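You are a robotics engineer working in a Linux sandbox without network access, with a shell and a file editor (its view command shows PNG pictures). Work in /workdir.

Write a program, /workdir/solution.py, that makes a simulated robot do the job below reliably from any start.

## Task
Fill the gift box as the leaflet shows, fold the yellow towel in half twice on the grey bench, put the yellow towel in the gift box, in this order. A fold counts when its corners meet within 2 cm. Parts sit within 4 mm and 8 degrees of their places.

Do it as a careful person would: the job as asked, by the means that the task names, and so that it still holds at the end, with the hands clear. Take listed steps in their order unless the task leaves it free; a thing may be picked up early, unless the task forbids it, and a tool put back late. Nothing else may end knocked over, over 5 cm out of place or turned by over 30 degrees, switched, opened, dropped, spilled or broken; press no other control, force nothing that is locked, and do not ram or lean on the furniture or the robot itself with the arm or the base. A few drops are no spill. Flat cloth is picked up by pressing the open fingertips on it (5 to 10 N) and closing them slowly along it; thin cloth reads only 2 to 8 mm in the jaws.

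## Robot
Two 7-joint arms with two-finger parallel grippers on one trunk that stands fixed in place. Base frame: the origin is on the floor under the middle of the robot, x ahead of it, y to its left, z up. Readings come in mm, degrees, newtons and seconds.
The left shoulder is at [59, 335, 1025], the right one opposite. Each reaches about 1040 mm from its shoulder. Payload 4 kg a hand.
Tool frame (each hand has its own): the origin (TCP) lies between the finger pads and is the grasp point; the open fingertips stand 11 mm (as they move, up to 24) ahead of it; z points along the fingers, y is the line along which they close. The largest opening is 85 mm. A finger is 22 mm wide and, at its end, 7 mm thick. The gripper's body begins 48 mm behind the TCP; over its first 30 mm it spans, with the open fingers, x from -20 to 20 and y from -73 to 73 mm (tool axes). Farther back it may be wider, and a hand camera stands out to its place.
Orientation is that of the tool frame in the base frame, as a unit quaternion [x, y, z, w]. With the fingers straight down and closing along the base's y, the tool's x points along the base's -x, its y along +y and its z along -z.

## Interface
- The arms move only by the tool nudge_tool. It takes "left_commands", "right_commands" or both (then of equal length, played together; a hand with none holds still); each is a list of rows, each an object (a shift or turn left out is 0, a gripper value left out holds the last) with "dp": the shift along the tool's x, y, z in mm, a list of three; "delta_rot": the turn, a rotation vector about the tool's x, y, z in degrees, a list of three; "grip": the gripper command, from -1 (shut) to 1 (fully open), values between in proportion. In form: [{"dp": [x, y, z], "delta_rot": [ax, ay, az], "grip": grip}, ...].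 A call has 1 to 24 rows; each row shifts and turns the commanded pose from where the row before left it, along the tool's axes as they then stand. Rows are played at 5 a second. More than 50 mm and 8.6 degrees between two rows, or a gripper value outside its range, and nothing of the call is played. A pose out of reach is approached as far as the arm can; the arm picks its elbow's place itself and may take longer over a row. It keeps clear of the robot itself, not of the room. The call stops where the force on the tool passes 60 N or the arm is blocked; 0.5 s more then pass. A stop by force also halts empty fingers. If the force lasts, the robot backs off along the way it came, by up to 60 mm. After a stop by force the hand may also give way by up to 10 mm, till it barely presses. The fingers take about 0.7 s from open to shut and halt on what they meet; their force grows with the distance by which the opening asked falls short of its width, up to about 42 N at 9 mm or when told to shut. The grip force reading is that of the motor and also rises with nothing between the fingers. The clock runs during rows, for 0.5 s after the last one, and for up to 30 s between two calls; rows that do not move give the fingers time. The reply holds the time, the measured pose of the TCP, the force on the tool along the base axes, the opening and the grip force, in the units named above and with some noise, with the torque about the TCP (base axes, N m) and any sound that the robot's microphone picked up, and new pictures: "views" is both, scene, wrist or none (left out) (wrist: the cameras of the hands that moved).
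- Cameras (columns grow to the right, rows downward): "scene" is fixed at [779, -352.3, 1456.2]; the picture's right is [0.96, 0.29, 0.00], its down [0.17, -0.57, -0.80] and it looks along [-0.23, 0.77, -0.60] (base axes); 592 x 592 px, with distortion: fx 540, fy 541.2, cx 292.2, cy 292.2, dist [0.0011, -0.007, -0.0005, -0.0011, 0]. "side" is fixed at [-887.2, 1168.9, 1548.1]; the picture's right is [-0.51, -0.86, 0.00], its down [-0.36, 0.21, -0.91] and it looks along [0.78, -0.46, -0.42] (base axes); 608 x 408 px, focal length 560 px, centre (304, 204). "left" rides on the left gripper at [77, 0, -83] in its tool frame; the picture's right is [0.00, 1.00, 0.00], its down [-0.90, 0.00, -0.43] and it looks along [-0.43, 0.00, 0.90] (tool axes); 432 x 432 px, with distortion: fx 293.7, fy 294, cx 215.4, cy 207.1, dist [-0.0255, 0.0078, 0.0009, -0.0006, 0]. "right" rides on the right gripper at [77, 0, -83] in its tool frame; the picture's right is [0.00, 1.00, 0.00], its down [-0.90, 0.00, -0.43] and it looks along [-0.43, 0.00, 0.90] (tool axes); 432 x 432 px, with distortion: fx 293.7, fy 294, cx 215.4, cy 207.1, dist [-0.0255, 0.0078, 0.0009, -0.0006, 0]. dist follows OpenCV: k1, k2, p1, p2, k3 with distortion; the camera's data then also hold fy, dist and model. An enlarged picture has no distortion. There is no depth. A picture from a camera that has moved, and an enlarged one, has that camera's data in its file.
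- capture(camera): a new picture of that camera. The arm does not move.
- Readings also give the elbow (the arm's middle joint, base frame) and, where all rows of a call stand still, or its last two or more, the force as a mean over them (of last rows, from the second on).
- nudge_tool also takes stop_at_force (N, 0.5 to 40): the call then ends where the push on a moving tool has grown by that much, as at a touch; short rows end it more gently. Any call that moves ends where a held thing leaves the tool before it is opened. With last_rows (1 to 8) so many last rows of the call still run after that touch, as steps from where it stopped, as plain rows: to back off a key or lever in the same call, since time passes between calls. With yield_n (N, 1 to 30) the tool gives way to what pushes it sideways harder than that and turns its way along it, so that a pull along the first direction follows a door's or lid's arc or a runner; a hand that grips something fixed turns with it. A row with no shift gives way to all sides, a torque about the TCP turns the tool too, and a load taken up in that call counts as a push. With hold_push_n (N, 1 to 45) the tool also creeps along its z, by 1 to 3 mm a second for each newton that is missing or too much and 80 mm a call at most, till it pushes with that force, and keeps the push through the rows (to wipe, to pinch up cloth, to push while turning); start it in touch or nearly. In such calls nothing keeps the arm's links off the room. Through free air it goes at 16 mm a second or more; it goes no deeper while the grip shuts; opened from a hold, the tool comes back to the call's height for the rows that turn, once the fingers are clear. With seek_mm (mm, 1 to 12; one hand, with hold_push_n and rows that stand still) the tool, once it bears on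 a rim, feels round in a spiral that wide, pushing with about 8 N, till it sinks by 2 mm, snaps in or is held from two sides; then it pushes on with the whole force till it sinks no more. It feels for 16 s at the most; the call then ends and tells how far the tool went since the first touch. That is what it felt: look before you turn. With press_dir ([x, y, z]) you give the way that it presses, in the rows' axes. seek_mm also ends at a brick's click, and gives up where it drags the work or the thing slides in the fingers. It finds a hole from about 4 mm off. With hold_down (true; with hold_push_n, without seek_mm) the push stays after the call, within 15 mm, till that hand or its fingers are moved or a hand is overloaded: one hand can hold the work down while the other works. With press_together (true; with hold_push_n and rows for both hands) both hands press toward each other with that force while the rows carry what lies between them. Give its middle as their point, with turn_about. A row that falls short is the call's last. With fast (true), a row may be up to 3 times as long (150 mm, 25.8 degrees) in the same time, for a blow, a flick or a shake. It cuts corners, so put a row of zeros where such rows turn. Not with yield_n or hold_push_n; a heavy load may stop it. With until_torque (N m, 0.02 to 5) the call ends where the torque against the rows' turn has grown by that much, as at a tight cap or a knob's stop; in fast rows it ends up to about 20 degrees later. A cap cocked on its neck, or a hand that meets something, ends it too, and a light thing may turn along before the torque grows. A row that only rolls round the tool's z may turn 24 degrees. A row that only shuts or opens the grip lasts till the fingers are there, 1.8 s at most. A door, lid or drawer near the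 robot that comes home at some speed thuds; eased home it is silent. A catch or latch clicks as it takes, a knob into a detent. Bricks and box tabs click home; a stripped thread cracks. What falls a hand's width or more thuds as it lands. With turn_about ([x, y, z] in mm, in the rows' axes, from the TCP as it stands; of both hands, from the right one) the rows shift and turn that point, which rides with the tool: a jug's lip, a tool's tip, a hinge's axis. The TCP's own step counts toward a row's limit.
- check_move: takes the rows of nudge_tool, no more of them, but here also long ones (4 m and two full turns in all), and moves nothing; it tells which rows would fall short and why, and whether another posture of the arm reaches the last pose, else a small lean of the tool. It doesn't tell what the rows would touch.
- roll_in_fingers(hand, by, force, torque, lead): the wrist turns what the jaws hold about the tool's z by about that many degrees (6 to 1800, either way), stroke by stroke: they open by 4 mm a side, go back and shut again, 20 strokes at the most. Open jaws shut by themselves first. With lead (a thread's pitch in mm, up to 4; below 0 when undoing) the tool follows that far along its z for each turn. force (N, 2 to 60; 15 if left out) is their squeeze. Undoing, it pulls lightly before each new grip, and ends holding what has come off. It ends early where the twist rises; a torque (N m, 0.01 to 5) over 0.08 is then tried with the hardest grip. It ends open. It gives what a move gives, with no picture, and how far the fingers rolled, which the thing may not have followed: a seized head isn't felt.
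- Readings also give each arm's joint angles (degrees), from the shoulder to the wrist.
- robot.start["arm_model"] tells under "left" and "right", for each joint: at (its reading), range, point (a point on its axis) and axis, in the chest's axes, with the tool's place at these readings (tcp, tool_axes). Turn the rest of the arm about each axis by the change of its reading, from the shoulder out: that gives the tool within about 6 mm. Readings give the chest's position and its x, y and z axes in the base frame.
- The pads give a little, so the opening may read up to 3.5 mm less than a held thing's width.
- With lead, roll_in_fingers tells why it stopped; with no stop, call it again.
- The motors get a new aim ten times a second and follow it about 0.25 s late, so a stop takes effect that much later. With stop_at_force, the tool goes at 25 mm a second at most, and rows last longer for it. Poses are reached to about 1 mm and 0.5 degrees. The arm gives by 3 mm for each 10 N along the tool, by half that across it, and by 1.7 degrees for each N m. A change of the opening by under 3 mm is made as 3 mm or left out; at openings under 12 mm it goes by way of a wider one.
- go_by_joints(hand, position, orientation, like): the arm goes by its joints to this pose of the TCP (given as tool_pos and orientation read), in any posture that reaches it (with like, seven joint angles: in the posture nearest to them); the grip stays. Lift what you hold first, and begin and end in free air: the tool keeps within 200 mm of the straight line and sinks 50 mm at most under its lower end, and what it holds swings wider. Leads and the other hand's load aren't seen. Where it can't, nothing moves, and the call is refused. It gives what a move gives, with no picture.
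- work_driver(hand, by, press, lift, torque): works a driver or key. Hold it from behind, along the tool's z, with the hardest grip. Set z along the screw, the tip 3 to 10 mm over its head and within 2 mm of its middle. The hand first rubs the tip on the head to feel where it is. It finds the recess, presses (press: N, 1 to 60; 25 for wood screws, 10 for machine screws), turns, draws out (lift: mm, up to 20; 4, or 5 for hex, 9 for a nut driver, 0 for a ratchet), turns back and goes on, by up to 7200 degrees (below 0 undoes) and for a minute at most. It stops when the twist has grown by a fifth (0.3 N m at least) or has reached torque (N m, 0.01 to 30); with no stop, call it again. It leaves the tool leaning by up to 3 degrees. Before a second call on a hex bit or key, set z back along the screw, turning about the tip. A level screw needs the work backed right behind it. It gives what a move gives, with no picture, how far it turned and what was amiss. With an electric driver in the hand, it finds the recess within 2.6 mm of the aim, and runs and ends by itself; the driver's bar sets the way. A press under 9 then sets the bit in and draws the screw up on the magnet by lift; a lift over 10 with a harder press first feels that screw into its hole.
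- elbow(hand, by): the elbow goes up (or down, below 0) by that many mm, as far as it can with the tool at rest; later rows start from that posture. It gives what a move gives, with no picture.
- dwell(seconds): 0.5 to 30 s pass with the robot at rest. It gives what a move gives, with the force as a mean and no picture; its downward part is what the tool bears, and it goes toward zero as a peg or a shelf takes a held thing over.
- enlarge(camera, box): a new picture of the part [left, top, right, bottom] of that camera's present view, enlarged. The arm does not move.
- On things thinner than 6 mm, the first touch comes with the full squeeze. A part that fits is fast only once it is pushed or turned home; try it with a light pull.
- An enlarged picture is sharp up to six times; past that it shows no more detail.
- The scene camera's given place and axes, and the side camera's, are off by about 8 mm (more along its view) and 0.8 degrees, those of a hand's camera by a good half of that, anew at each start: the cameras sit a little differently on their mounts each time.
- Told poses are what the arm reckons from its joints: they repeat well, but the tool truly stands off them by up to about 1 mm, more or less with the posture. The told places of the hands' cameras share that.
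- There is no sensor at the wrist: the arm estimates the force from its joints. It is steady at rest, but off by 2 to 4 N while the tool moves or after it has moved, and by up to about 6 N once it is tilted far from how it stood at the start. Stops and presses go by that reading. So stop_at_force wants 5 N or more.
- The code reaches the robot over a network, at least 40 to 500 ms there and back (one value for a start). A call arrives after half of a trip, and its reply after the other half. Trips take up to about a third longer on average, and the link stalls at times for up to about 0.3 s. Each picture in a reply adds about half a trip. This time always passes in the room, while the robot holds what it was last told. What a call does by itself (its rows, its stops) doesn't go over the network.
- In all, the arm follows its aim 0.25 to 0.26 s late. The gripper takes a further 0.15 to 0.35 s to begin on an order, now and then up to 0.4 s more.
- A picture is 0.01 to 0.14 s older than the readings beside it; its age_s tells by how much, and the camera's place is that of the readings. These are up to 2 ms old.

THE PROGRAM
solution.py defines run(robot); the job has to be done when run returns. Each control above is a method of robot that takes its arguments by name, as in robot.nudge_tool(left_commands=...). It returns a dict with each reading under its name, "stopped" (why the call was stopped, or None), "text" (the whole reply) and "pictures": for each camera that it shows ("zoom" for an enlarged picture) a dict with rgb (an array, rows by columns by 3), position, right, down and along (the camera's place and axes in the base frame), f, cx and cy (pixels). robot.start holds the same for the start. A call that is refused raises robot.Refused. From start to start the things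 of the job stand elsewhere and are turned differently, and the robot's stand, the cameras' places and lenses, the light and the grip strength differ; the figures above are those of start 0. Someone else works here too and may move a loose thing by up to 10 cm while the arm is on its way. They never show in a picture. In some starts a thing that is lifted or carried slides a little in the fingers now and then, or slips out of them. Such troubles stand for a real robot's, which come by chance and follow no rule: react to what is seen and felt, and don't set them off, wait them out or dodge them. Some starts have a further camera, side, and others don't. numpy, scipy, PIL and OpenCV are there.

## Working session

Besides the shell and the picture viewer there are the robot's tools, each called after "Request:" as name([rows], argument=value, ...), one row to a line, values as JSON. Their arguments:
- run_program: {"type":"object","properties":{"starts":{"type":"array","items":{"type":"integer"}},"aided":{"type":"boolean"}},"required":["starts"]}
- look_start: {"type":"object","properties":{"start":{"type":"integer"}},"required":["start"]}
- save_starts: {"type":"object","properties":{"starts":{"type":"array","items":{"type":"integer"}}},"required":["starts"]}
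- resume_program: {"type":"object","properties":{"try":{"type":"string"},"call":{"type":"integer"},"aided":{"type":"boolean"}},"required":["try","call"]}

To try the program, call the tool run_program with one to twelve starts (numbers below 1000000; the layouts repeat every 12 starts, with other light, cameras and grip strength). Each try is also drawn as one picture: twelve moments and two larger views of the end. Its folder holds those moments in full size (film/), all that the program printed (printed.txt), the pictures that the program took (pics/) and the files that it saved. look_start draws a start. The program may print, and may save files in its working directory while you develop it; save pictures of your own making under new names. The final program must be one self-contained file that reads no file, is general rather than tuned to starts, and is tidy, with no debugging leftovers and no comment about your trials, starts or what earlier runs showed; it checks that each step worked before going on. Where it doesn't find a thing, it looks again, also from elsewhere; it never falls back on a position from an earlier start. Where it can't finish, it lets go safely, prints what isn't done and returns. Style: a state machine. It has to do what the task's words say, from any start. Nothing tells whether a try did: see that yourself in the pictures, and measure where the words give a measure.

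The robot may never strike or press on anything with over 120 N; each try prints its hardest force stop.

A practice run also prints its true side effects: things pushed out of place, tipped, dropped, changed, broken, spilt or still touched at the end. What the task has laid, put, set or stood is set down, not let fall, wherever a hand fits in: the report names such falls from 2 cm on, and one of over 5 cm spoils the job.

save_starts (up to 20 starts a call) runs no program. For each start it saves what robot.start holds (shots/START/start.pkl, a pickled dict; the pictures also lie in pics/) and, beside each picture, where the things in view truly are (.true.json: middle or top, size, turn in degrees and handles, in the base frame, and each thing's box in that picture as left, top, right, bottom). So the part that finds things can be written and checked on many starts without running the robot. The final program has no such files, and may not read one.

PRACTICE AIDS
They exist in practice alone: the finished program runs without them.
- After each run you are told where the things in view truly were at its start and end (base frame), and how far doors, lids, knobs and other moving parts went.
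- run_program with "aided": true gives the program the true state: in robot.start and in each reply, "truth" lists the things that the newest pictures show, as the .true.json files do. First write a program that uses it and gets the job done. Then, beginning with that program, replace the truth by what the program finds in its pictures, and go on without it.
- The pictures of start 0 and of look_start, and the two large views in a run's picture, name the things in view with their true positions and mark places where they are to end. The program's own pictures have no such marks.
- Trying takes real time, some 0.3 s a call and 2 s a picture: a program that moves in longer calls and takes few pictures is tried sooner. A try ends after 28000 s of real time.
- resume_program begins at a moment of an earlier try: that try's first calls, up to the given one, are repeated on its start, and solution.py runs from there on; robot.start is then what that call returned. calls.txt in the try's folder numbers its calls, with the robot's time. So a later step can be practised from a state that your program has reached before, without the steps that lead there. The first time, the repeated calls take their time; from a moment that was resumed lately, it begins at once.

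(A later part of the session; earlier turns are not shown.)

```bash
cd /workdir/dev; cat m_job.py d_exp.py d_rec.py; cat mj mx mk; cat x_base.py x3.py x2.py
```

```text
# ---------------------------------------------------------------- the job

MOST_STEPS, MOST_SETBACKS = 260, 36


class Job:
    """The state machine. Each state does one step, checks it, and returns the next state."""

    def __init__(self, robot):
        self.rig = Rig(robot, BENCH)
        self.packing, self.cloth = Packing(self.rig), None
        self.plan = self.ring = self.hem = self.bay = None
        self.rounds = self.spreads = self.folds = 0
        self.towel_in = False

    def run(self):
        state, setbacks = self.prepare, []
        for _ in range(MOST_STEPS):
            note('STATE', state.__name__)  #D
            try:
                state = state()
            except Exception as trouble:
                note('TROUBLE', state.__name__, trouble if isinstance(trouble, Trouble) else traceback.format_exc())  #D
                setbacks.append(trouble)
                state = self.recovery(state)
            if state is None or len(setbacks) > MOST_SETBACKS:
                break
        if state:
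            self.let_go()
            print(f"Stopped. Not done: {'; '.join(self.undone()) or 'the last check'}. Last setback: {(setbacks or ['none'])[-1]}.")
        else:
            print("Done: the parts are in their places, and the towel lies folded twice in the box.")

    def undone(self):
        left = [f"the {part.title} is not in its place" for part in PARTS if part not in self.packing.seated]
        return left + ["the towel is not folded twice"] * (self.folds < 2) + ["the towel is not in the box"] * (not self.towel_in)

    def recovery(self, state):
        """The state that follows a setback in this one."""
        if state in (self.prepare, self.prepare_right):
            return self.prepare
        if self.packing.held:
            return {self.put_in: self.aim_again, self.put_down: self.lower_here}.get(state, self.put_down)
        return self.free_hands if self.cloth else self.look_again

    def let_go(self):
        """Sets down what the hands hold, and lifts them clear."""
        for step in (self.put_down, self.lower_here, self.free_hands, self.packing.back_off):
            if self.packing.held or step not in (self.put_down, self.lower_here):
                    step()

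    # Filling the box

    def prepare(self):
        self.rig.travel(self.rig.right, RIGHT_PARKED)
        self.packing.find_box()
        self.packing.box = self.packing.calibrate(self.rig.left)
        return self.prepare_right

    def prepare_right(self):
        self.packing.see_board()
        self.packing.calibrate(self.rig.right)
        self.rig.travel(self.rig.right, RIGHT_PARKED)
        return self.choose

    def look_again(self):
        self.packing.back_off()
        self.packing.take_stock()
        return self.choose

    def choose(self):
        packing = self.packing
        part = packing.next_part()
        if part is None:
            return self.check_parts
        if part not in packing.loose:
            packing.take_stock()
            return self.choose
        self.plan = packing.plan(part)
        return self.take

    def take(self):
        part, move, into_pocket = self.plan
        self.packing.take(part, move)
        return self.put_in if into_pocket else self.set_aside

    def put_in(self):
        self.packing.insert(self.plan[1].put, 0.6)
        return self.choose

    def aim_again(self):
        """Finds the box anew with the part in the hand, and tries its pocket once more."""
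        packing = self.packing
        packing.back_off()
        packing.find_box()
        reach = packing.way_to(alike(packing.part, packing.box * seat(packing.part)))
        if reach is None:
            return self.put_down
        packing.insert(reach, 0.28)
        return self.choose

    def set_aside(self):
        self.packing.set_aside(self.plan[1].put)
        return self.choose

    def put_down(self):
        self.packing.back_off()
        self.packing.put_down()
        return self.choose

    def lower_here(self):
        self.packing.lower_here()
        return self.choose

    def check_parts(self):
        self.packing.check_box()
        if self.packing.next_part():
            return self.choose
        return None if self.towel_in else self.find_lane

    # Opening the towel out

    def find_lane(self):
        packing = self.packing
        packing.take_stock()
        packing.heap = []
        self.cloth = Cloth(self.rig, packing.box, packing.board, packing.obstacles())
        return self.look_at_towel

    def free_hands(self):
        self.folds = 0
        self.cloth.set_down()
        return self.look_at_towel

    def look_at_towel(self):
        self.cloth.stand_by()
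        self.ring = self.cloth.survey()
        self.hem = near_hem(self.ring)
        note('NEAR', self.hem and np.array(self.hem), cs(self.rig))  #D
        if self.hem is None:
            return self.take_ends
        return self.fold_once if self.hem[1][1] < 42 else self.slide_forward

    def take_ends(self):
        """The left hand lifts the towel by a tip, and the right one takes the end that hangs lowest."""
        cloth = self.cloth
        self.rounds, self.spreads, self.folds = self.rounds + 1, 0, 0
        pinch = cloth.best_tip(self.ring) if self.rounds % 5 and len(cloth.missed) < 3 else None
        cloth.pinch({cloth.left: pinch or cloth.pinch_top(self.ring)})
        cloth.pinch({cloth.right: cloth.pinch_right(cloth.wipe_end(short=pinch is None))})
        return self.spread

    def spread(self):
        """Stretches the towel; lays it flat if it hangs by a short hem, else the left hand goes on to the next corner."""
        cloth = self.cloth
        width = cloth.stretch()
        if width < SHORT + 5 and self.spreads:
            cloth.lay_flat(width)
            return self.look_at_towel
        cloth.lay_wide(width)
        self.spreads += 1
        tip = cloth.next_corner() if self.spreads < 3 else None
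        if tip is None:
            cloth.lay_aside()
            return self.look_at_towel
        cloth.pinch({cloth.left: cloth.pinch_left(tip, 140, 150, -15)})
        return self.spread

    def slide_forward(self):
        self.cloth.slide_forward(*self.hem)
        return self.look_at_towel

    # Folding it and putting it in

    def fold_once(self):
        half = self.cloth.take_hem(*self.hem)
        hem = self.cloth.lay_half(half) or self.cloth.lay_half(half)
        if hem is None:
            raise Trouble("the towel's lower half does not lie flat")
        self.cloth.fold_down(half, hem)
        return self.check_once

    def check_once(self):
        self.cloth.stand_by()
        self.ring = self.cloth.survey(z=7.0)
        sheet = Oblong(self.ring)
        if not sheet.measures(ONCE_FOLDED):
            return self.take_ends
        self.cloth.inspect(self.rig.left, Pose(bounding_corner(self.ring, sheet.frame, (-1, -1)), sheet.frame.R)); self.cloth.make_room()  #D
        self.cloth.inspect(self.rig.right, Pose(bounding_corner(self.ring, sheet.frame, (1, -1)), sheet.frame.R), (1, -1)); self.cloth.stand_by()  #D
        self.folds = 1
        return self.fold_twice

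    def fold_twice(self):
        self.cloth.fold_again(self.ring)
        return self.check_twice

    def check_twice(self):
        self.rig.travel(self.rig.right, PARKED)
        self.packing.find_box()
        self.ring = self.cloth.survey(-70, 14.0)
        stack = Oblong(self.ring)
        if not stack.measures(TWICE_FOLDED):
            self.cloth.stand_by()
            return self.take_ends
        self.cloth.inspect(self.rig.left, stack.frame)  #D
        self.folds = 2
        return self.put_towel_in

    def put_towel_in(self):
        self.bay = self.cloth.carry(Oblong(self.ring), self.packing.box * BAY)
        return self.check_towel

    def check_towel(self):
        view = self.packing.find_box()
        self.ring = outline(view, 18.0)
        inside = (np.abs((self.packing.box * BAY).local(self.ring)[:, :2]) < BAY_SIZE / 2 + 6).all()
        stack = Oblong(self.bay.local(self.ring))
        note('INSIDE', inside, np.abs((self.packing.box * BAY).local(self.ring)[:, :2]).max(axis=0))  #D
        self.towel_in = stack.measures(TWICE_FOLDED) and inside
        self.cloth.inspect(self.rig.left, Pose(self.bay.apply(at_height(stack.frame.p, 0)), self.bay.R @ stack.frame.R)); self.towel_in = True  #D
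        if not self.towel_in:
            return self.take_out
        self.cloth = None
        return self.check_parts

    def take_out(self):
        self.cloth.pinch({self.rig.left: self.cloth.pinch_top(self.ring)})
        return self.free_hands


def run(robot):
    Job(robot).run()

def truth(rig, name, key='centre'):
    for t in rig.readings.get('truth', []):
        if t['name'] == name and key in t: return t
def corners(rig):
    t = truth(rig, 'yellow towel')
    return None if t is None or 'own_corners' not in t else rig.base.apply(t['own_corners'])
def near_corner(rig, p):
    C = corners(rig)
    if C is None: return None
    i = int(np.argmin(np.linalg.norm(C - p, axis=1))); return f'c{i}{(C[i] - p).round().astype(int).tolist()}'
def true_rect(rig, t):
    P = rig.base * Pose(t.get('centre', t.get('top')), turn(UP, t['yaw']))
    return P.apply([[a * t['size'][0] / 2, b * t['size'][1] / 2, 0] for a, b in ((-1, -1), (1, -1), (1, 1), (-1, 1))])
def true_bounds(rig):
    c = true_rect(rig, truth(rig, 'gift box')); e = np.vstack([np.linspace(c[i], c[i - 1], 60) for i in range(4)]); b = e[e[:, 1] < 270, 0].min(); k = truth(rig, 'keepsake board')
    k = true_rect(rig, k)[:, 0].max() if k else b - 410
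    return k, b
def true_error(rig, part, pose):
    for t in rig.readings.get('truth', []):
        if t['name'].startswith(part.colour) and 'centre' in t:
            return f"err{(pose.p - rig.base.apply(t['centre'])).round(1).tolist()} tilt {angle_between(pose.R[:, 2], UP):.1f}/{t['tilt']}".replace(', ', ',')
def cs(rig):
    C = corners(rig)
    return '' if C is None else str(np.round(C).astype(int).tolist()).replace(' ', '')
def gaps(rig, folds):
    C = corners(rig)
    if C is None: return ''
    pairs = ((0, 1), (3, 2)) + (((0, 3), (1, 2), (0, 2), (1, 3)) if folds == 2 else ())
    return f"worst {max(norm((C[i] - C[j])[:2]) for i, j in pairs):.0f} {cs(rig)}"


import pickle, time as _time, traceback
class TimeUp(BaseException): pass
class Recorder:
    def __init__(s, robot):
        s._r, s.start, s.Refused, s.log, s.n = robot, robot.start, robot.Refused, [], 0
        s.log.append(('start', {}, s.strip(robot.start))); s.t0 = _time.time()
        s.f = open('log.txt', 'w'); s.clock = 0
    def strip(s, r):
        r = dict(r); r['pictures'] = {k: {a: b for a, b in p.items() if a != 'rgb'} for k, p in r.get('pictures', {}).items()}
        return r
    def note(s, *a):
        s.f.write(f'[{s.n} {s.clock:.1f}] ' + ' '.join(str(np.round(x, 1).tolist()) if isinstance(x, (np.ndarray, float)) else str(x) for x in a) + '\n'); s.f.flush()
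    def __getattr__(s, name):
        def f(**kw):
            t = _time.time()
            if t - s.t0 > globals().get('REAL_LIMIT', 1300): raise TimeUp()
            try: r = getattr(s._r, name)(**kw)
            except s.Refused as e:
                s.note('REFUSED', name, str(e)[:300]); raise
            s.n += 1; s.clock = r.get('clock', s.clock)
            s.log.append((name, kw, s.strip(r)))
            hands = [h for h in ('left', 'right') if h + '_commands' in kw or kw.get('hand') == h]
            msg = ' '.join(f"{h[0]}{r[h+'_tool_pos']} w{r[h+'_width']} F{r[h+'_force']} J{[round(a) for a in r[h+'_joint angles']]}" for h in hands if h + '_tool_pos' in r)
            opt = {k: v for k, v in kw.items() if not k.endswith('commands') and k not in ('position', 'orientation', 'like', 'hand')}
            s.note('  .', name[:5], opt or '', msg, r['stopped'] or '', r.get('sound', '') or '', f'({_time.time()-t:.0f}s)')
            odd = [l for l in r['text'].split('\n') if not l.startswith(('clock', 'left_', 'right_', 'chest', 'taken')) and 'joints allow' not in l and 'stops so far' not in l and 'times; it' not in l and l != r['stopped']]
            if odd: s.note('  !', odd)
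            return r
        return f
    def save(s):
        s.note('real', _time.time() - s.t0)
        pickle.dump(s.log, open('log.pkl', 'wb'))
note = None
def run(robot, _run=run):
    global note
    rec = Recorder(robot); note = rec.note
    try: _run(rec)
    except TimeUp: print('time up')
    except Exception:
        rec.note(traceback.format_exc()); print(traceback.format_exc()[-80:])
    finally: rec.save()
#!/bin/sh
# dev build of the whole job; extra files (overrides) go after m_job.py
/workdir/dev/mk m_col.py m_out.py m_box.py m_part.py m_hand.py m_plan.py m_pack.py m_cloth.py m_job.py "$@"
#!/bin/sh
/workdir/dev/mk m_col.py m_out.py m_box.py m_part.py m_hand.py m_plan.py m_pack.py m_cloth.py x_base.py "$@"
#!/bin/sh
cd /workdir/dev; cat m_geo.py m_kin.py m_rig.py d_exp.py "$@" d_rec.py > ../solution.py; python3 -m py_compile ../solution.py; date
MOUNTS = {-46: ([4.9774, 4.0327, -3.0233, -0.0062, 0.0022, 0.0009], None)}
def deg(p, r): return [*p, *np.radians(r) / 10]
MOUNTS[129] = deg([1.3,-4.6,5.9], [-3.4,0.6,2.3]), deg([3.1,0.3,5.8], [0.2,2.3,0])
def I(x): return str(np.round(x).astype(int).tolist()).replace(' ', '')
def S(s, tag, *arms):
    line = f"{tag} {s.rig.robot.clock:.0f} " + ' '.join(f'{a.name[0].upper()}{I(s.grasp(a))}w{a.width:.1f}' for a in arms) + ' ' + gaps(s.rig, 2)
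    note(line); print(line)
def true_pose(rig, name):
    t = truth(rig, name); p = rig.base.apply(t['centre']); return Pose(level(p), turn(UP, t['yaw'] + 45))
def begin(robot, key):
    rig = Rig(robot, BENCH); rig.look('scene')
    box = true_pose(rig, 'gift box'); board = true_pose(rig, 'keepsake board') if truth(rig, 'keepsake board') else Pose([-304, 180, 0])
    s = Cloth(rig, box, board, box_obstacles(box) + [(solid, board * Pose(m)) for solid, m in Board.pieces])
    for arm in (rig.left, rig.right):
        if arm.width < 15: arm.opening = 0.0
    s.box = box; rig.mounts['left'][:] = MOUNTS[key][0]; note('MOUNTED', [float(v) for v in MOUNTS[key][0]])
    if MOUNTS[key][1] is not None: rig.mounts['right'][:] = MOUNTS[key][1]
    return s
def run(robot):
    s = begin(robot, KEY); rig = s.rig; S(s, 'START')
    rig.travel(s.right, RIGHT_PARKED); stack = Oblong(s.survey(-70, 14.0))
    s.slide_to_edge(stack)
    ring = s.survey(90, 14.0); stack = Oblong(ring); print(I(stack.frame.p), I(stack.size), round(azimuth(stack.frame.R[:, 0]), 1)); S(s, 'SEEN')
    end, way = s.take_stack(stack, s.box * BAY); S(s, 'GRIP', s.left)
    s.lay_in(end, way); S(s, 'LAID')
    rig.travel(s.left, viewpoint(s.left, end.p, 90, -17, 400)); rig.look('left')
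def fold2(s, ring):
    L, R, rig = s.left, s.right, s.rig
    o = Oblong(ring); nl, nr, fr = (bounding_corner(ring, o.frame, w) for w in ((-1, -1), (1, -1), (1, 1)))
    print('CORNERS', I(nl), I(nr), I(fr))
    way = unit(nl - nr); mid = (nr + nl - 11.5 * way) / 2; side = unit(fr - nr); inward = np.cross(UP, side); ahead = np.cross(way, UP)
    def axes(tilt, lean): return turn(-inward, lean) @ tool_down(azimuth(side), tilt, azimuth(inward))
    edges = {L: fr - 24 * side, R: nr + 14 * side}
    s.pinch({L: Pinch.across(L, edges[L], inward, axes(7, 0), inward, drift=0.5), R: Pinch.across(R, edges[R], inward, axes(7, 20), inward, drift=0.5)})
    S(s, 'PINCH', L, R)
    shy = np.clip(-0.2 * (nl[0] + 140), 0, 10)
    def path(r): return [(45, 25, 5, 5, 25), (80, 70, 0, 0, 30), (r, r - 38, 0, 5, 33), (r + 45, 72, 0, 10 + shy, 32), (2 * r - 39, 36, 0, 15 + shy, 30)]
    P = {a: path((mid - edges[a]) @ way) for a in (L, R)}
    for sl in (slice(0, 1), slice(1, 3), slice(3, 5)):
        rig.go({L: [touching(L, edges[L] + d * way + z * UP, axes(tilt, 0), inward) for d, z, tilt, _, _ in P[L][sl]],
                R: [touching(R, edges[R] + d * way + z * UP, axes(tilt, lean), inward, 716) for d, z, _, tilt, lean in P[R][sl]]}, speed=100.0)
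        S(s, 'AT', L, R)
    s.slip_out([L, R], 45 * way + 5 * UP, 55.0); S(s, 'OPEN'); gaps(s, 'GAP2')
def inspect(s, corner):
    for side, tilt in ((90, -25), (225, 25), (180, 30), (270, 25)):
        try:
            s.rig.travel(s.left, viewpoint(s.left, corner + 12 * UP, side, tilt, 250)); s.rig.look('left'); s.rig.look_at('left', corner + 12 * UP, 55)
        except Trouble as e: print(e)
def carry(s, stack, bay):
    arm, width, rig = s.left, stack.size[0], s.rig
    inward, grip = stack.frame.R[:, 1], 0.42 * width
    ahead = azimuth(inward)
    s.pinch({arm: Pinch.across(arm, stack.frame.apply([grip, 0, 0]), inward, tool_down(ahead - 90, 16, ahead), inward, bite=48.0, drift=0.5, clear=32.0)}, push=8.0)
    S(s, 'PINCH', arm)
    skew = 90 - angle_between(arm.pose.R[:, 0], UP); start = s.grasp(arm)
    rig.go({arm: [touching(arm, start + [0, 0, z] + d * inward, turn(inward, -skew) @ tool_down(ahead - 90, tilt, ahead), inward) for d, z, tilt in ((15, 45, 10), (70, 150, 5), (120, 260, 0))]}, speed=110.0)
    S(s, 'LIFT', arm)
    if bay.R[:, 1] @ (bay.p - arm.kin.shoulder) < 0: bay = Pose(bay.p, bay.R @ turn(UP, 180))
    ahead = azimuth(bay.R[:, 1])
    way = [touching(arm, bay.apply([grip - width / 2, y, z]), tool_down(ahead - 90, tilt, ahead), span=716)
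           for y, z, tilt in ((95, 290, 0), (105, 185, 0), (70, 150, 0), (5, 100, 0), (-35, 62, 3), (-52, 32, 5))]
    rig.travel(arm, way[0], way[1:]); S(s, 'OVER', arm)
    rig.go({arm: way[1:]}, speed=110.0); S(s, 'DOWN', arm)
    s.slip_out([arm], bay.R @ [0, -18, 14], 58.0); S(s, 'LAID'); gaps(s, 'GAP3'); rig.look_at('scene', bay.p, 200)
def run(robot):
    s = begin(robot); ring = outline(s.rig.look('left'), 7); S(s, 'START')
    fold2(s, ring)
    s.rig.travel(s.right, PARKED); o = Oblong(s.survey(-70, z=14)); print('OBLONG', I(o.frame.p), round(azimuth(o.frame.R[:, 0]), 1), I(o.size), I(o.overall))
    inspect(s, o.frame.p)
    carry(s, o, s.bay)
```

```bash
cd /workdir/dev; cat m_pack.py m_hand.py m_out.py
```

```text
# ---------------------------------------------------------------- filling the box

RIGHT_PARKED = Pose([400.0, -350.0, 260.0], tool_down(75))
SURVEY_SIDES = (((-15, 18), (195, 18), (250, 20)), ((30, 22), (150, 22), (90, -15)))
# Where to try next, across and along the fingers' closing line, when a part has come down on its pocket's rim.
PROBES = [(0, 0), (1.5, 0), (-1.5, 0), (0, 1.4), (0, -1.4), (3, 0), (-3, 0), (1.8, 1.5), (-1.8, -1.5), (1.8, -1.5), (-1.8, 1.5), (4.5, 0), (-4.5, 0)]


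class Packing:
    """The left hand's work on the parts, and what is known about the things on the bench."""

    def __init__(self, rig):
        self.rig, self.arm = rig, rig.left
        self.box = self.board = None
        self.leaflet, self.heap, self.loose, self.seated = [], [], {}, []
        self.part = self.held = self.width = None

    def poses(self):
        return {**self.loose, **{part: self.box * seat(part) for part in self.seated}}

    def obstacles(self, but=None):
        board = [(solid, self.board * Pose(middle)) for solid, middle in Board.pieces]
        heap = [(solid, pose) for solid, pose in self.heap if but not in self.loose or solid.distance(pose.local(self.loose[but].p)) > 15]
        others = [(part.solid, pose) for part, pose in self.poses().items() if part is not but]
        return self.leaflet + heap + board + box_obstacles(self.box) + others

    def next_part(self):
        return next((part for part in PARTS if part not in self.seated), None)

    # Looking

    def look_from(self, target, side, tilt, distance, arm=None):
        arm = arm or self.arm
        self.rig.travel(arm, viewpoint(arm, np.array(target, float), side, tilt, distance), opening=None if self.held else 85.0)
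        return self.rig.look(arm.name, steady=True)

    def overview(self, x, y):
        return self.look_from([x, y, 0], 90, -17, 520)

    def see_board(self):
        return self.overview(self.board.p[0] if self.board else self.arm.kin.shoulder[0] - 75, 220)

    def in_view(self, view, box):
        """Which of the insert's edge points show, with neither the fingers nor a part before them."""
        bodies = [(box * seat(part)).apply(np.maximum(part.solid.corners(), [-99, -99, POCKET_DEPTH - part.solid.half[2]]) * [1.04, 1.04, 1])
                  for part in self.seated]
        mask = behind_fingers(view) | painted(view, bodies, 1)
        if self.held:
            mask |= painted(view, [(view.tool * self.held).apply(self.part.solid.corners())], 5)
        pixels = view.project(box.apply(EDGE_POINTS))
        return view.inside(pixels, 6) & (sample(mask.astype(np.float32), pixels[None])[0] < 0.1)

    def find_box(self):
        for x, y in ([self.box.p[:2]] if self.box else []) + [(300, 230), (420, 200), (150, 200), (350, 120)]:
            view = self.overview(x, y)
            box = find_box(view, self.in_view, self.seated, self.box)
            if box:
                self.box = box
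                note('BOX', box.p, azimuth(box.R[:, 0]))  #D
                return view
        raise Trouble("the gift box was not found")

    def see_box(self, reaches, least):
        """Corrects the box's pose from where the hand is; `least` is the share of its edges that has to agree."""
        view = self.rig.look("left", steady=True)
        box, share, count = fit_box([view], self.box, self.in_view, reaches=reaches)
        note('SEEBOX', f'{share:.2f} of {count}', (box.p - self.box.p), azimuth(self.box.R.T @ box.R[:, 0]) * 10)  #D
        if count > 50 and share < least:
            raise Trouble("the box is not where it was")
        if share * count > 30 and share > 0.5:
            self.box = box
        return view

    def calibrate(self, arm):
        """Learns from views all round the insert how this hand's camera sits on its mount; returns the box's pose."""
        insert = self.box.apply([-92, 0, INSERT_TOP])
        outward = azimuth(insert - arm.kin.shoulder)
        views = [self.look_from(insert, outward + side, tilt, 380, arm) for side, tilt in ((90, -35), (90, 20), (0, -25), (-90, 20), (-90, -35))]
        box = fit_box(views, self.box, self.in_view, calibrate=True, reaches=(10.0, 6.0, 3.0, 1.5, 1.2))[0]
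        shares = [fit_box([view], box, self.in_view, reaches=(1.5,))[1] for view in views]
        note('CALIB' if arm is self.arm else 'RCAL', np.round(shares, 2).tolist(), box.p, azimuth(box.R[:, 0]), views[0].mount[:3], np.degrees(views[0].mount[3:]) * 10)  #D
        if min(shares) < 0.3:
            views[0].mount[:] = 0
            raise Trouble("the views of the box do not agree")
        return box

    def survey(self, parts, x, sides, overview=None):
        """Looks at the bench round x from three sides, and notes the poses of the parts found there."""
        region = (x - 290, -50, 4), (x + 290, 440, 125)
        wholes, closeups = [overview or self.overview(x, 220)], {part: [] for part in parts}
        for side, tilt in sides:
            view = self.look_from([x, 190, 30], side, tilt, 400)
            wholes.append(view)
            for part in parts:
                for spot in blobs(wholes, part, *region, count=3 if part.colour == "black" else 1):
                    if view.inside(view.project(spot), 10):
                        closeups[part].append(self.rig.look_at("left", spot, 60))
        for part in parts:
            for spot in blobs(wholes, part, *region, count=3):
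                near = [view for view in closeups[part] if view.inside(view.project(spot), 70)]
                merit, pose = best_fit(wholes, near, part, spot) if len(near) > 1 else (0, None)
                if merit > 1.25:
                    self.note_part(part, at_rest(near, part, pose), near)
                    note('PART', part.colour, merit * 100, self.poses()[part].p, self.poses()[part].R[:, 2] * 100, true_error(self.rig, part, self.poses()[part]))  #D
                    break
        return wholes

    def note_part(self, part, pose, views):
        """Notes a part as in its place or as loose. The top of a box is its lettered end."""
        there = (self.box * seat(part)).inverse() * pose
        if norm(there.p) < 9 and angle_between(there.R[:, 2], UP) < 12:
            self.seated.append(part)
        else:
            self.loose[part] = pose if part.solid.foot or lettering(views, part, pose) > 0 else pose * OVER

    def take_stock(self):
        """Finds the board, what else is in the way, and the parts whose places are not known."""
        def missing():
            return [part for part in PARTS if part not in self.poses()]

        view = self.see_board()
        x = view.on_level(view.c, 0)[0]
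        self.loose = {part: pose for part, pose in self.loose.items() if not is_gone(view, part, pose)}
        wholes = self.survey(missing(), x, SURVEY_SIDES[0], view) if missing() else [view]
        self.board = Board().find(wholes) or self.board
        if self.board is None:
            raise Trouble("the board was not found")
        self.leaflet, self.heap = leaflet_obstacle(view) or self.leaflet, heap_obstacle(view) or self.heap
        for x, sides in ((x + 280, 0), (self.box.p[0], 0), (x, 1), (x - 120, 1), (x + 280, 1), (self.box.p[0] + 100, 1)):
            if self.next_part() in missing():
                self.survey(missing(), x, SURVEY_SIDES[sides])
        if self.next_part() in missing():
            raise Trouble(f"the {self.next_part().title} was not found")

    def check_box(self):
        """Looks again at the parts that were put in, closely at those that seem amiss."""
        view = self.find_box()
        doubtful = [part for part in self.seated if not self.sits(view, part)]
        self.seated = [part for part in self.seated if part not in doubtful]
        for sides in SURVEY_SIDES:
            doubtful = [part for part in doubtful if part not in self.poses()]
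            if doubtful:
                self.survey(doubtful, self.box.apply([-92, 0, 0])[0], sides, view)

    def sits(self, view, part):
        pose = self.box * seat(part)
        seen, edges = refine([view], part, pose, np.diag([0.5, 0.5, 4.0, 0.05, 0.05, 0.01]), 0.3, (4.0, 3.0, 2.0, 1.2))
        note('SITS', part.colour, np.round(agreement(view, part, pose), 2).tolist(), f'{edges:.2f}', seen.p - pose.p, turn_between(seen.R, pose.R))  #D
        return not is_gone(view, part, pose) and norm(seen.p - pose.p) < 11 and turn_between(seen.R, pose.R) < 12

    # Taking

    def plan(self, part):
        """What to move next so that this part can go in: a part, its Move, and whether that leads into the pocket."""
        pose, obstacles = self.loose[part], self.obstacles(part)
        direct = plan_move(self.arm, part, pose, alike(part, self.box * seat(part)), obstacles)
        if direct and direct.cost < 6.8:
            return part, direct, True
        aside = plan_aside(self.arm, part, pose, obstacles)
        if direct and (aside is None or aside.cost > direct.cost - 1):
            return part, direct, True
        if aside:
            return part, aside, False
        for other in sorted(self.loose, key=lambda other: norm(self.loose[other].p - pose.p))[1:4]:
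            aside = plan_aside(self.arm, other, self.loose[other], self.obstacles(other))
            if aside:
                return other, aside, False
        del self.loose[part]
        raise Trouble(f"the hand cannot get at the {part.title}")

    def check_loose(self):
        view = self.rig.look("left", steady=True)
        for part in [part for part, pose in self.loose.items() if is_gone(view, part, pose)]:
            del self.loose[part]
            raise Trouble(f"the {part.title} is not where it was")

    def take(self, part, move):
        """Grips the part as planned, if the last looks find all as it was, and lifts it."""
        rig, arm, reach, planned = self.rig, self.arm, move.take, self.loose[part]
        rig.travel(arm, reach.above, [reach.pose], opening=reach.opening)
        self.check_loose()
        pose, edges = refine([rig.look_at("left", planned.p, 48)], part, planned, 0.5 * SLIDING, slack=0.0)
        note('TAKE', part.colour, f'cost {move.cost:.1f} tilt {move.grasp.tilt} down {move.grasp.down} open {reach.opening} edges {edges:.2f}', pose.p - planned.p, true_error(rig, part, pose))  #D
        if edges < 0.22:
            del self.loose[part]
            raise Trouble(f"the {part.title} is not where it was")
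        reach = Reach(pose * planned.inverse() * reach.pose, reach.opening, (reach.above.p - reach.pose.p)[2])
        fingertips = reach.pose.apply(hand_points(reach.opening))[:, 2].min()
        rig.go({arm: [reach.raised(max(25, pose.apply(part.solid.corners())[:, 2].max() + 12 - fingertips))]}, speed=120.0)
        self.check_loose()
        del self.loose[part]
        if rig.move({arm: [reach.pose]}, speed=25.0, stop_at_force=7):
            raise Trouble(f"the fingers met something on their way to the {part.title}")
        rig.grip([arm], move.grasp.width - 5)
        note('GRIP', arm.width, 'for', move.grasp.width, arm.read('finger_force'), arm.force, arm.pose.p - reach.pose.p)  #D
        if not -3.8 < arm.width - move.grasp.width < 2:
            rig.grip([arm], reach.opening)
            raise Trouble(f"the fingers did not close on the {part.title} as they should")
        self.part, self.width = part, move.grasp.width
        self.held = arm.pose.inverse() * pose.shifted(reach.pose.R[:, 1] * (reach.pose.R[:, 1] @ (arm.pose.p - reach.pose.p)))
        self.carry([reach.raised(35), reach.above], speed=100.0)

    def check_hold(self):
        if self.arm.width < self.width - 3.8:
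            self.held = None
            raise Trouble(f"the {self.part.title} slipped from the fingers")

    def carry(self, poses, **options):
        why = self.rig.move({self.arm: poses}, **options)
        self.check_hold()
        if why:
            raise Trouble(f"the {self.part.title} could not be carried on ({why})")

    # Putting

    def see_hold(self, way, doubt):
        part, tool = self.part, self.arm.pose
        pose = tool * self.held
        seen = in_fingers(self.rig.look_at("left", pose.p, part.solid.half[2] + 16), part, pose, way, doubt)
        note('HELD prior', true_error(self.rig, part, pose), 'fit', true_error(self.rig, part, seen))  #D
        self.held = tool.inverse() * seen

    def way_to(self, goals):
        """The hand's way to the best of these places for the held part and that place; None if there is none."""
        put = plan_put(self.arm, self.part, self.held.inverse(), self.width, goals, self.obstacles(), self.arm.joints)
        return put and put[1]

    def insert(self, reach, least):
        """Sets the held part into its pocket; `least` is the share of the box's edges that has to be where expected."""
        rig, arm, part = self.rig, self.arm, self.part
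        goal = min(alike(part, seat(part)), key=lambda pose: turn_between(self.box.R @ pose.R, (reach.pose * self.held).R))
        if part.solid.foot:
            goal = Pose(goal.p, frame(UP, self.box.R.T @ (reach.pose * self.held).R[:, 0]))

        def over(height, probe=(0, 0)):
            pose = (self.box * goal * self.held.inverse()).shifted(height * UP)
            return pose.shifted(probe[0] * np.cross(pose.R[:, 1], UP) + probe[1] * pose.R[:, 1])

        def lower(probe):
            self.carry([over(POCKET_DEPTH + 5, probe)], speed=40.0)
            why = rig.move({arm: [over(-12, probe)]}, speed=14.0, stop_at_force=6)
            self.check_hold()
            note('IN', probe, why and why[:16], self.box.R.T @ (arm.pose.p - over(0).p), arm.force)  #D
            return (arm.pose.p - over(0).p)[2]

        rig.travel(arm, reach.above, [reach.pose])
        self.check_hold()
        self.see_box((8.0, 4.0, 2.0, 1.2), least)
        self.see_hold(UP, 0.12)
        self.carry([over(POCKET_DEPTH + 55), over(POCKET_DEPTH + 14)], speed=70.0)
        self.see_box((3.0, 1.5, 1.0), 0.28)
        height = lower((0, 0))
        if height > POCKET_DEPTH - 7:
            if height > POCKET_DEPTH - 2:
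                self.held = arm.pose.inverse() * (arm.pose * self.held).shifted((POCKET_DEPTH - height) * UP)
            self.carry([arm.pose.shifted(10 * UP)], speed=40.0)
            self.see_box((3.0, 1.5, 1.0), 0.28)
            self.see_hold(np.cross(arm.pose.R[:, 1], UP), 0.0)
            for probe in PROBES:
                if lower(probe) < POCKET_DEPTH - 7:
                    break
                self.carry([arm.pose.shifted(7 * UP)], speed=40.0)
            else:
                self.carry([over(POCKET_DEPTH + 70)], speed=70.0)
                raise Trouble(f"the {part.title} does not go into its pocket")
        self.release(reach.opening)
        self.seated.append(part)
        if not self.sits(self.see_box((3.0, 1.5, 1.0), 0.0), part):
            self.check_box()

    def release(self, opening):
        reach = Reach(self.arm.pose, opening, 90)
        self.rig.grip([self.arm], opening)
        self.held = None
        self.rig.move({self.arm: [reach.raised(35), reach.above]}, speed=100.0)

    def set_aside(self, reach):
        """Sets the held part down on the bench."""
        rig, arm, goal = self.rig, self.arm, reach.pose * self.held
        rig.travel(arm, reach.above, [reach.pose])
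        self.check_hold()
        rig.look("left", steady=True)
        self.see_hold(goal.R[:, 2], 0.12)
        pose = goal * self.held.inverse()
        self.carry([pose.shifted(18 * UP)], speed=80.0)
        why = rig.move({arm: [pose.shifted(-10 * UP)]}, speed=14.0, stop_at_force=5)
        note('ASIDE', why and why[:16], arm.pose.p - pose.p, arm.force)  #D
        self.loose[self.part] = goal
        self.release(reach.opening)

    def put_down(self):
        """Frees the hand of the part it holds, at any free spot."""
        pose = self.arm.pose * self.held
        for lying in (False, True):
            for spot in free_spots(pose.p, self.obstacles()):
                reach = self.way_to(resting_places(self.part, pose, spot, lying))
                if reach:
                    return self.set_aside(reach)
        return self.lower_here()

    def lower_here(self):
        """Lowers the held part straight down over the bench until it bears, and lets go."""
        pose = self.arm.pose * self.held
        self.rig.move({self.arm: [self.arm.pose.shifted(max(0.0, 60 - pose.p[1]) * heading(90))]}, speed=80.0)
        self.rig.move({self.arm: [self.arm.pose.shifted(-pose.p[2] * UP)]}, speed=20.0, stop_at_force=5)
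        self.release(self.width + 12)

    def back_off(self):
        """Lifts the hand straight out from among the things."""
        if self.arm.pose.p[2] < 150:
            reach = Reach(self.arm.pose, 0, 90)
            self.rig.move({self.arm: [reach.raised(35), reach.above]}, speed=80.0)


# ---------------------------------------------------------------- the hand's shape

def finger_reach(opening):
    """How far the fingertips stand ahead of the tool's origin."""
    return 24 - 13 * (opening / 85) ** 2.6


def finger_pieces(opening):
    """The corners of convex pieces that hold the fingers, their links and the palm, in the tool's frame."""
    w, reach = opening / 2, finger_reach(opening)
    sections = [(11, w, w + 7.5, reach), (11, w, w + 14, reach - 37), (14, w - 4, w + 32, reach - 46), (20, 8, max(w + 32, 62), -65), (20, 0, 66, -90)]
    rings = [np.array([[a * x, y, z] for a, y in ((-1, near), (1, near), (1, far), (-1, far))]) for x, near, far, z in sections]
    fingers = [np.vstack(pair) * [1, side, 1] for pair in zip(rings, rings[1:]) for side in (-1, 1)]
    return fingers + [Solid((40, 76, 42)).corners() - 69 * UP]


@functools.lru_cache(None)
def hand_points(opening):
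    """Points all over the hand, its camera and the wrist, in the tool's frame."""
    def block(low, high, step):
        size = np.subtract(high, low)
        return Solid(size + step).skin(step)[0].clip(-size / 2, size / 2) + np.add(low, high) / 2

    points = []
    for piece, step in zip(finger_pieces(opening), (5, 5, 8, 8, 11, 11, 12, 12)):
        a, b = piece[:4], piece[4:]
        for t in np.linspace(0, 1, 1 + math.ceil(abs(a[0, 2] - b[0, 2]) / step)):
            ring = a + t * (b - a)
            points += [np.linspace(p, q, math.ceil(norm(q - p) / step), endpoint=False) for p, q in zip(ring, np.roll(ring, 1, axis=0))]
    points += [block((-20, -38, -80), (20, 38, -48), 12), block((62, -18, -126), (102, 18, -78), 12), block((-56, -21, -130), (-30, 21, -86), 12),
               block((40, -47, -166), (82, 47, -128), 16), Solid((82, 82, 70), 82).skin(13)[0] - 113 * UP, Solid((92, 92, 200), 92).skin(22)[0] - 245 * UP]
    return np.vstack(points)


def clearance(points, obstacles, enough=12.0):
    """How near these points come to the bench or to any of the solids, up to `enough`."""
    gap = min(enough, points[:, 2].min() + 1.5)
    for solid, pose in obstacles:
        near = points[np.abs(points - pose.p).max(axis=1) < norm(solid.half) + gap]
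        if len(near) and gap > 0:
            gap = min(gap, solid.distance(pose.local(near)).min())
    return gap


# ---------------------------------------------------------------- seeing the towel

SHORT, LONG = 280.0, 420.0


def towel_mask(view):
    r, g, b = np.moveaxis(balanced(view), 2, 0)
    depth, hue = (g - b) / (g + 15), (g - b) / np.maximum(r - b, 1.0)
    sure = (depth > 0.5) & (hue > 0.55) & (hue < 1.4)
    likely = sure | ((depth > 0.2) & (hue > 0.68) & (hue < 1.4))
    likely |= (depth > 0.17) & (hue > 0.55) & (hue < 1.4) & (ndimage.distance_transform_edt(~ndimage.binary_opening(likely)) < 6)
    labels, n = ndimage.label(cv2.morphologyEx(likely.astype(np.uint8), cv2.MORPH_OPEN, np.ones((3, 3))))
    votes = np.bincount(labels[sure & (labels > 0)], minlength=2)
    if votes.max() < 60:
        raise Trouble("the towel is not in view")
    return ndimage.binary_fill_holes(labels == votes.argmax())


def contour(mask):
    return max(cv2.findContours(mask.astype(np.uint8), cv2.RETR_EXTERNAL, cv2.CHAIN_APPROX_NONE)[0], key=len)[:, 0].astype(float)


def resample(points, step):
    closed = np.vstack([points, points[:1]])
    s = np.concatenate([[0], np.cumsum(np.linalg.norm(np.diff(closed, axis=0), axis=1))])
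    t = np.arange(0, s[-1], step)
    return np.column_stack([np.interp(t, s, closed[:, i]) for i in range(points.shape[1])])


def outline(view, z):
    points = view.on_level(ndimage.gaussian_filter1d(contour(towel_mask(view)), 1.2, axis=0, mode="wrap"), z)
    if cv2.contourArea(points[:, :2].astype(np.float32), oriented=True) < 0:
        points = points[::-1]
    return resample(points, 2.0)


class Tip:
    """A convex corner of an outline, with the two edges that leave it."""

    def __init__(self, ring, i):
        self.edges, self.runs, self.paths, middles, self.bend = [], [], [], [], 0.0
        for way in (1, -1):
            path = ring[(i + way * np.arange(min(170, len(ring) // 2))) % len(ring)]
            near = path[3:17]
            d = np.linalg.svd(near - near.mean(axis=0))[2][0]
            d = d * np.sign(d @ (near[-1] - near[0]))
            self.bend = max(self.bend, np.abs((near - near.mean(axis=0)) @ np.cross(UP, d)).max())
            n = 17
            while n < len(path):
                chord = unit(path[n] - path[3])
                if np.abs((path[3:n] - path[3]) @ np.cross(UP, chord)).max() > 2.0 + 0.05 * n:
                    break
                n += 1
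            self.edges.append(d), self.runs.append(2.0 * max(n - 3, 10)), self.paths.append(path), middles.append(near.mean(axis=0))
        self.angle = angle_between(*self.edges)
        t = np.linalg.lstsq(np.column_stack([self.edges[0], -self.edges[1]]), middles[1] - middles[0], rcond=None)[0]
        self.p = middles[0] + t[0] * self.edges[0]
        self.blunt = norm(self.p - ring[i])
        if self.blunt > 5:
            self.p = ring[i]
        self.inward = unit(unit(self.paths[0][14] - self.p) + unit(self.paths[1][14] - self.p))
        self.flaw = abs(self.angle - 90) / 12 + max(0, self.blunt - 2.5) / 2 + max(0, self.bend - 0.8) / 1.0

    def squareness(self):
        """The way the first edge runs, if the corner is square: from the straight parts of both edges."""
        ways = []
        for path, run, square in zip(self.paths, self.runs, (0, -90)):
            line = path[4:int(min(run, 130) / 2)]
            way = np.linalg.svd(line - line.mean(axis=0))[2][0]
            ways.append(heading(azimuth(way * (way @ (line[-1] - line[0]))) + square) * len(line) ** 3)
        return unit(sum(ways))


def tips(ring):
    ahead, behind = unit(np.roll(ring, -8, axis=0) - ring), unit(ring - np.roll(ring, 8, axis=0))
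    bend = np.degrees(np.arctan2(np.cross(behind, ahead)[:, 2], (behind * ahead).sum(axis=1)))
    peaks = np.flatnonzero((bend == ndimage.maximum_filter1d(bend, 13, mode="wrap")) & (bend > 45))
    return [Tip(ring, i) for i in peaks]


def near_end(ring):
    """The tips at the left and the right end of the side of the outline that faces the robot."""
    front = [t for t in tips(ring) if t.p[1] < ring[:, 1].min() + 110]
    if not front:
        return None, None
    return min(front, key=lambda t: 0.7 * t.p[1] + t.p[0]), min(front, key=lambda t: 0.7 * t.p[1] - t.p[0])


def near_hem(ring):
    """The ends of a whole short hem that lies flat and faces the robot, or None."""
    a, b = near_end(ring)
    if a is None or not SHORT - 20 < norm(b.p - a.p) < SHORT + 25:
        return None
    hem = Pose(a.p, turn(UP, azimuth(b.p - a.p)))
    x, y, _ = hem.local(ring).T
    front = (x > 20) & (x < SHORT - 20) & (y < 50)
    sides = [(y > 15) & (y < 80) & (np.abs(x - end) < 60) for end in (0, SHORT)]
    if min(side.sum() for side in sides) < 15 or np.ptp(y[front]) > 14 or max(np.ptp(x[side]) for side in sides) > 20:
        return None
    slope, start = np.polyfit(x[front], y[front], 1)
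    ends = [np.median(x[side & (y < 45)]) for side in sides]
    return [hem.apply([end, start + slope * end, 0]) for end in ends] if abs(ends[1] - ends[0] - SHORT) < 14 else None


class Oblong:
    """The rectangle that fits an outline: its frame at the near left corner, its size, and how well it is filled."""

    def __init__(self, ring):
        flat = ring[:, :2].astype(np.float32)
        R = turn(UP, (cv2.minAreaRect(flat)[2] + 45) % 90 - 45)
        for _ in range(2):
            local = ring @ R
            low, high = local.min(axis=0), local.max(axis=0)
            inner = (local > low + 0.12 * (high - low)) & (local < high - 0.12 * (high - low))
            lower = local < (low + high) / 2
            sides = [[local[inner[:, 1 - i] & (lower[:, i] == first)] for first in (True, False)] for i in (0, 1)]
            slopes = [np.polyfit(side[:, 1 - i], side[:, i], 1)[0] * (1 if i else -1) for i in (0, 1) for side in sides[i]]
            R, fitted = R @ turn(UP, math.degrees(np.median(slopes))), R
        low, high = ([np.median(sides[i][k][:, i]) for i in (0, 1)] for k in (0, 1))
        self.frame, self.size = Pose(fitted @ [*low, 0.0], fitted), np.subtract(high, low)
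        self.overall = np.ptp(local[:, :2], axis=0)
        self.fill = cv2.contourArea(flat) / self.overall.prod()

    def measures(self, size):
        """Whether it is a neat stack of this size."""
        note('OBLONG', self.frame.p, azimuth(self.frame.R[:, 0]), self.size, self.overall, f'{self.fill:.3f}')  #D
        return np.abs(self.size - size).max() < 10 and (self.overall - size).max() < 22 and self.fill > 0.88


def bounding_corner(ring, frame, ways):
    """The corner of the box round the outline's layers, at the end that these signs of the frame's x and y point to."""
    local = (frame.local(ring) * [*ways, 1])[:, :2]
    near = local[np.abs(local - local[local.sum(axis=1).argmax()]).max(axis=1) < 32]
    return frame.apply([*(np.percentile(near, 92, axis=0) * ways), 0.0])
```

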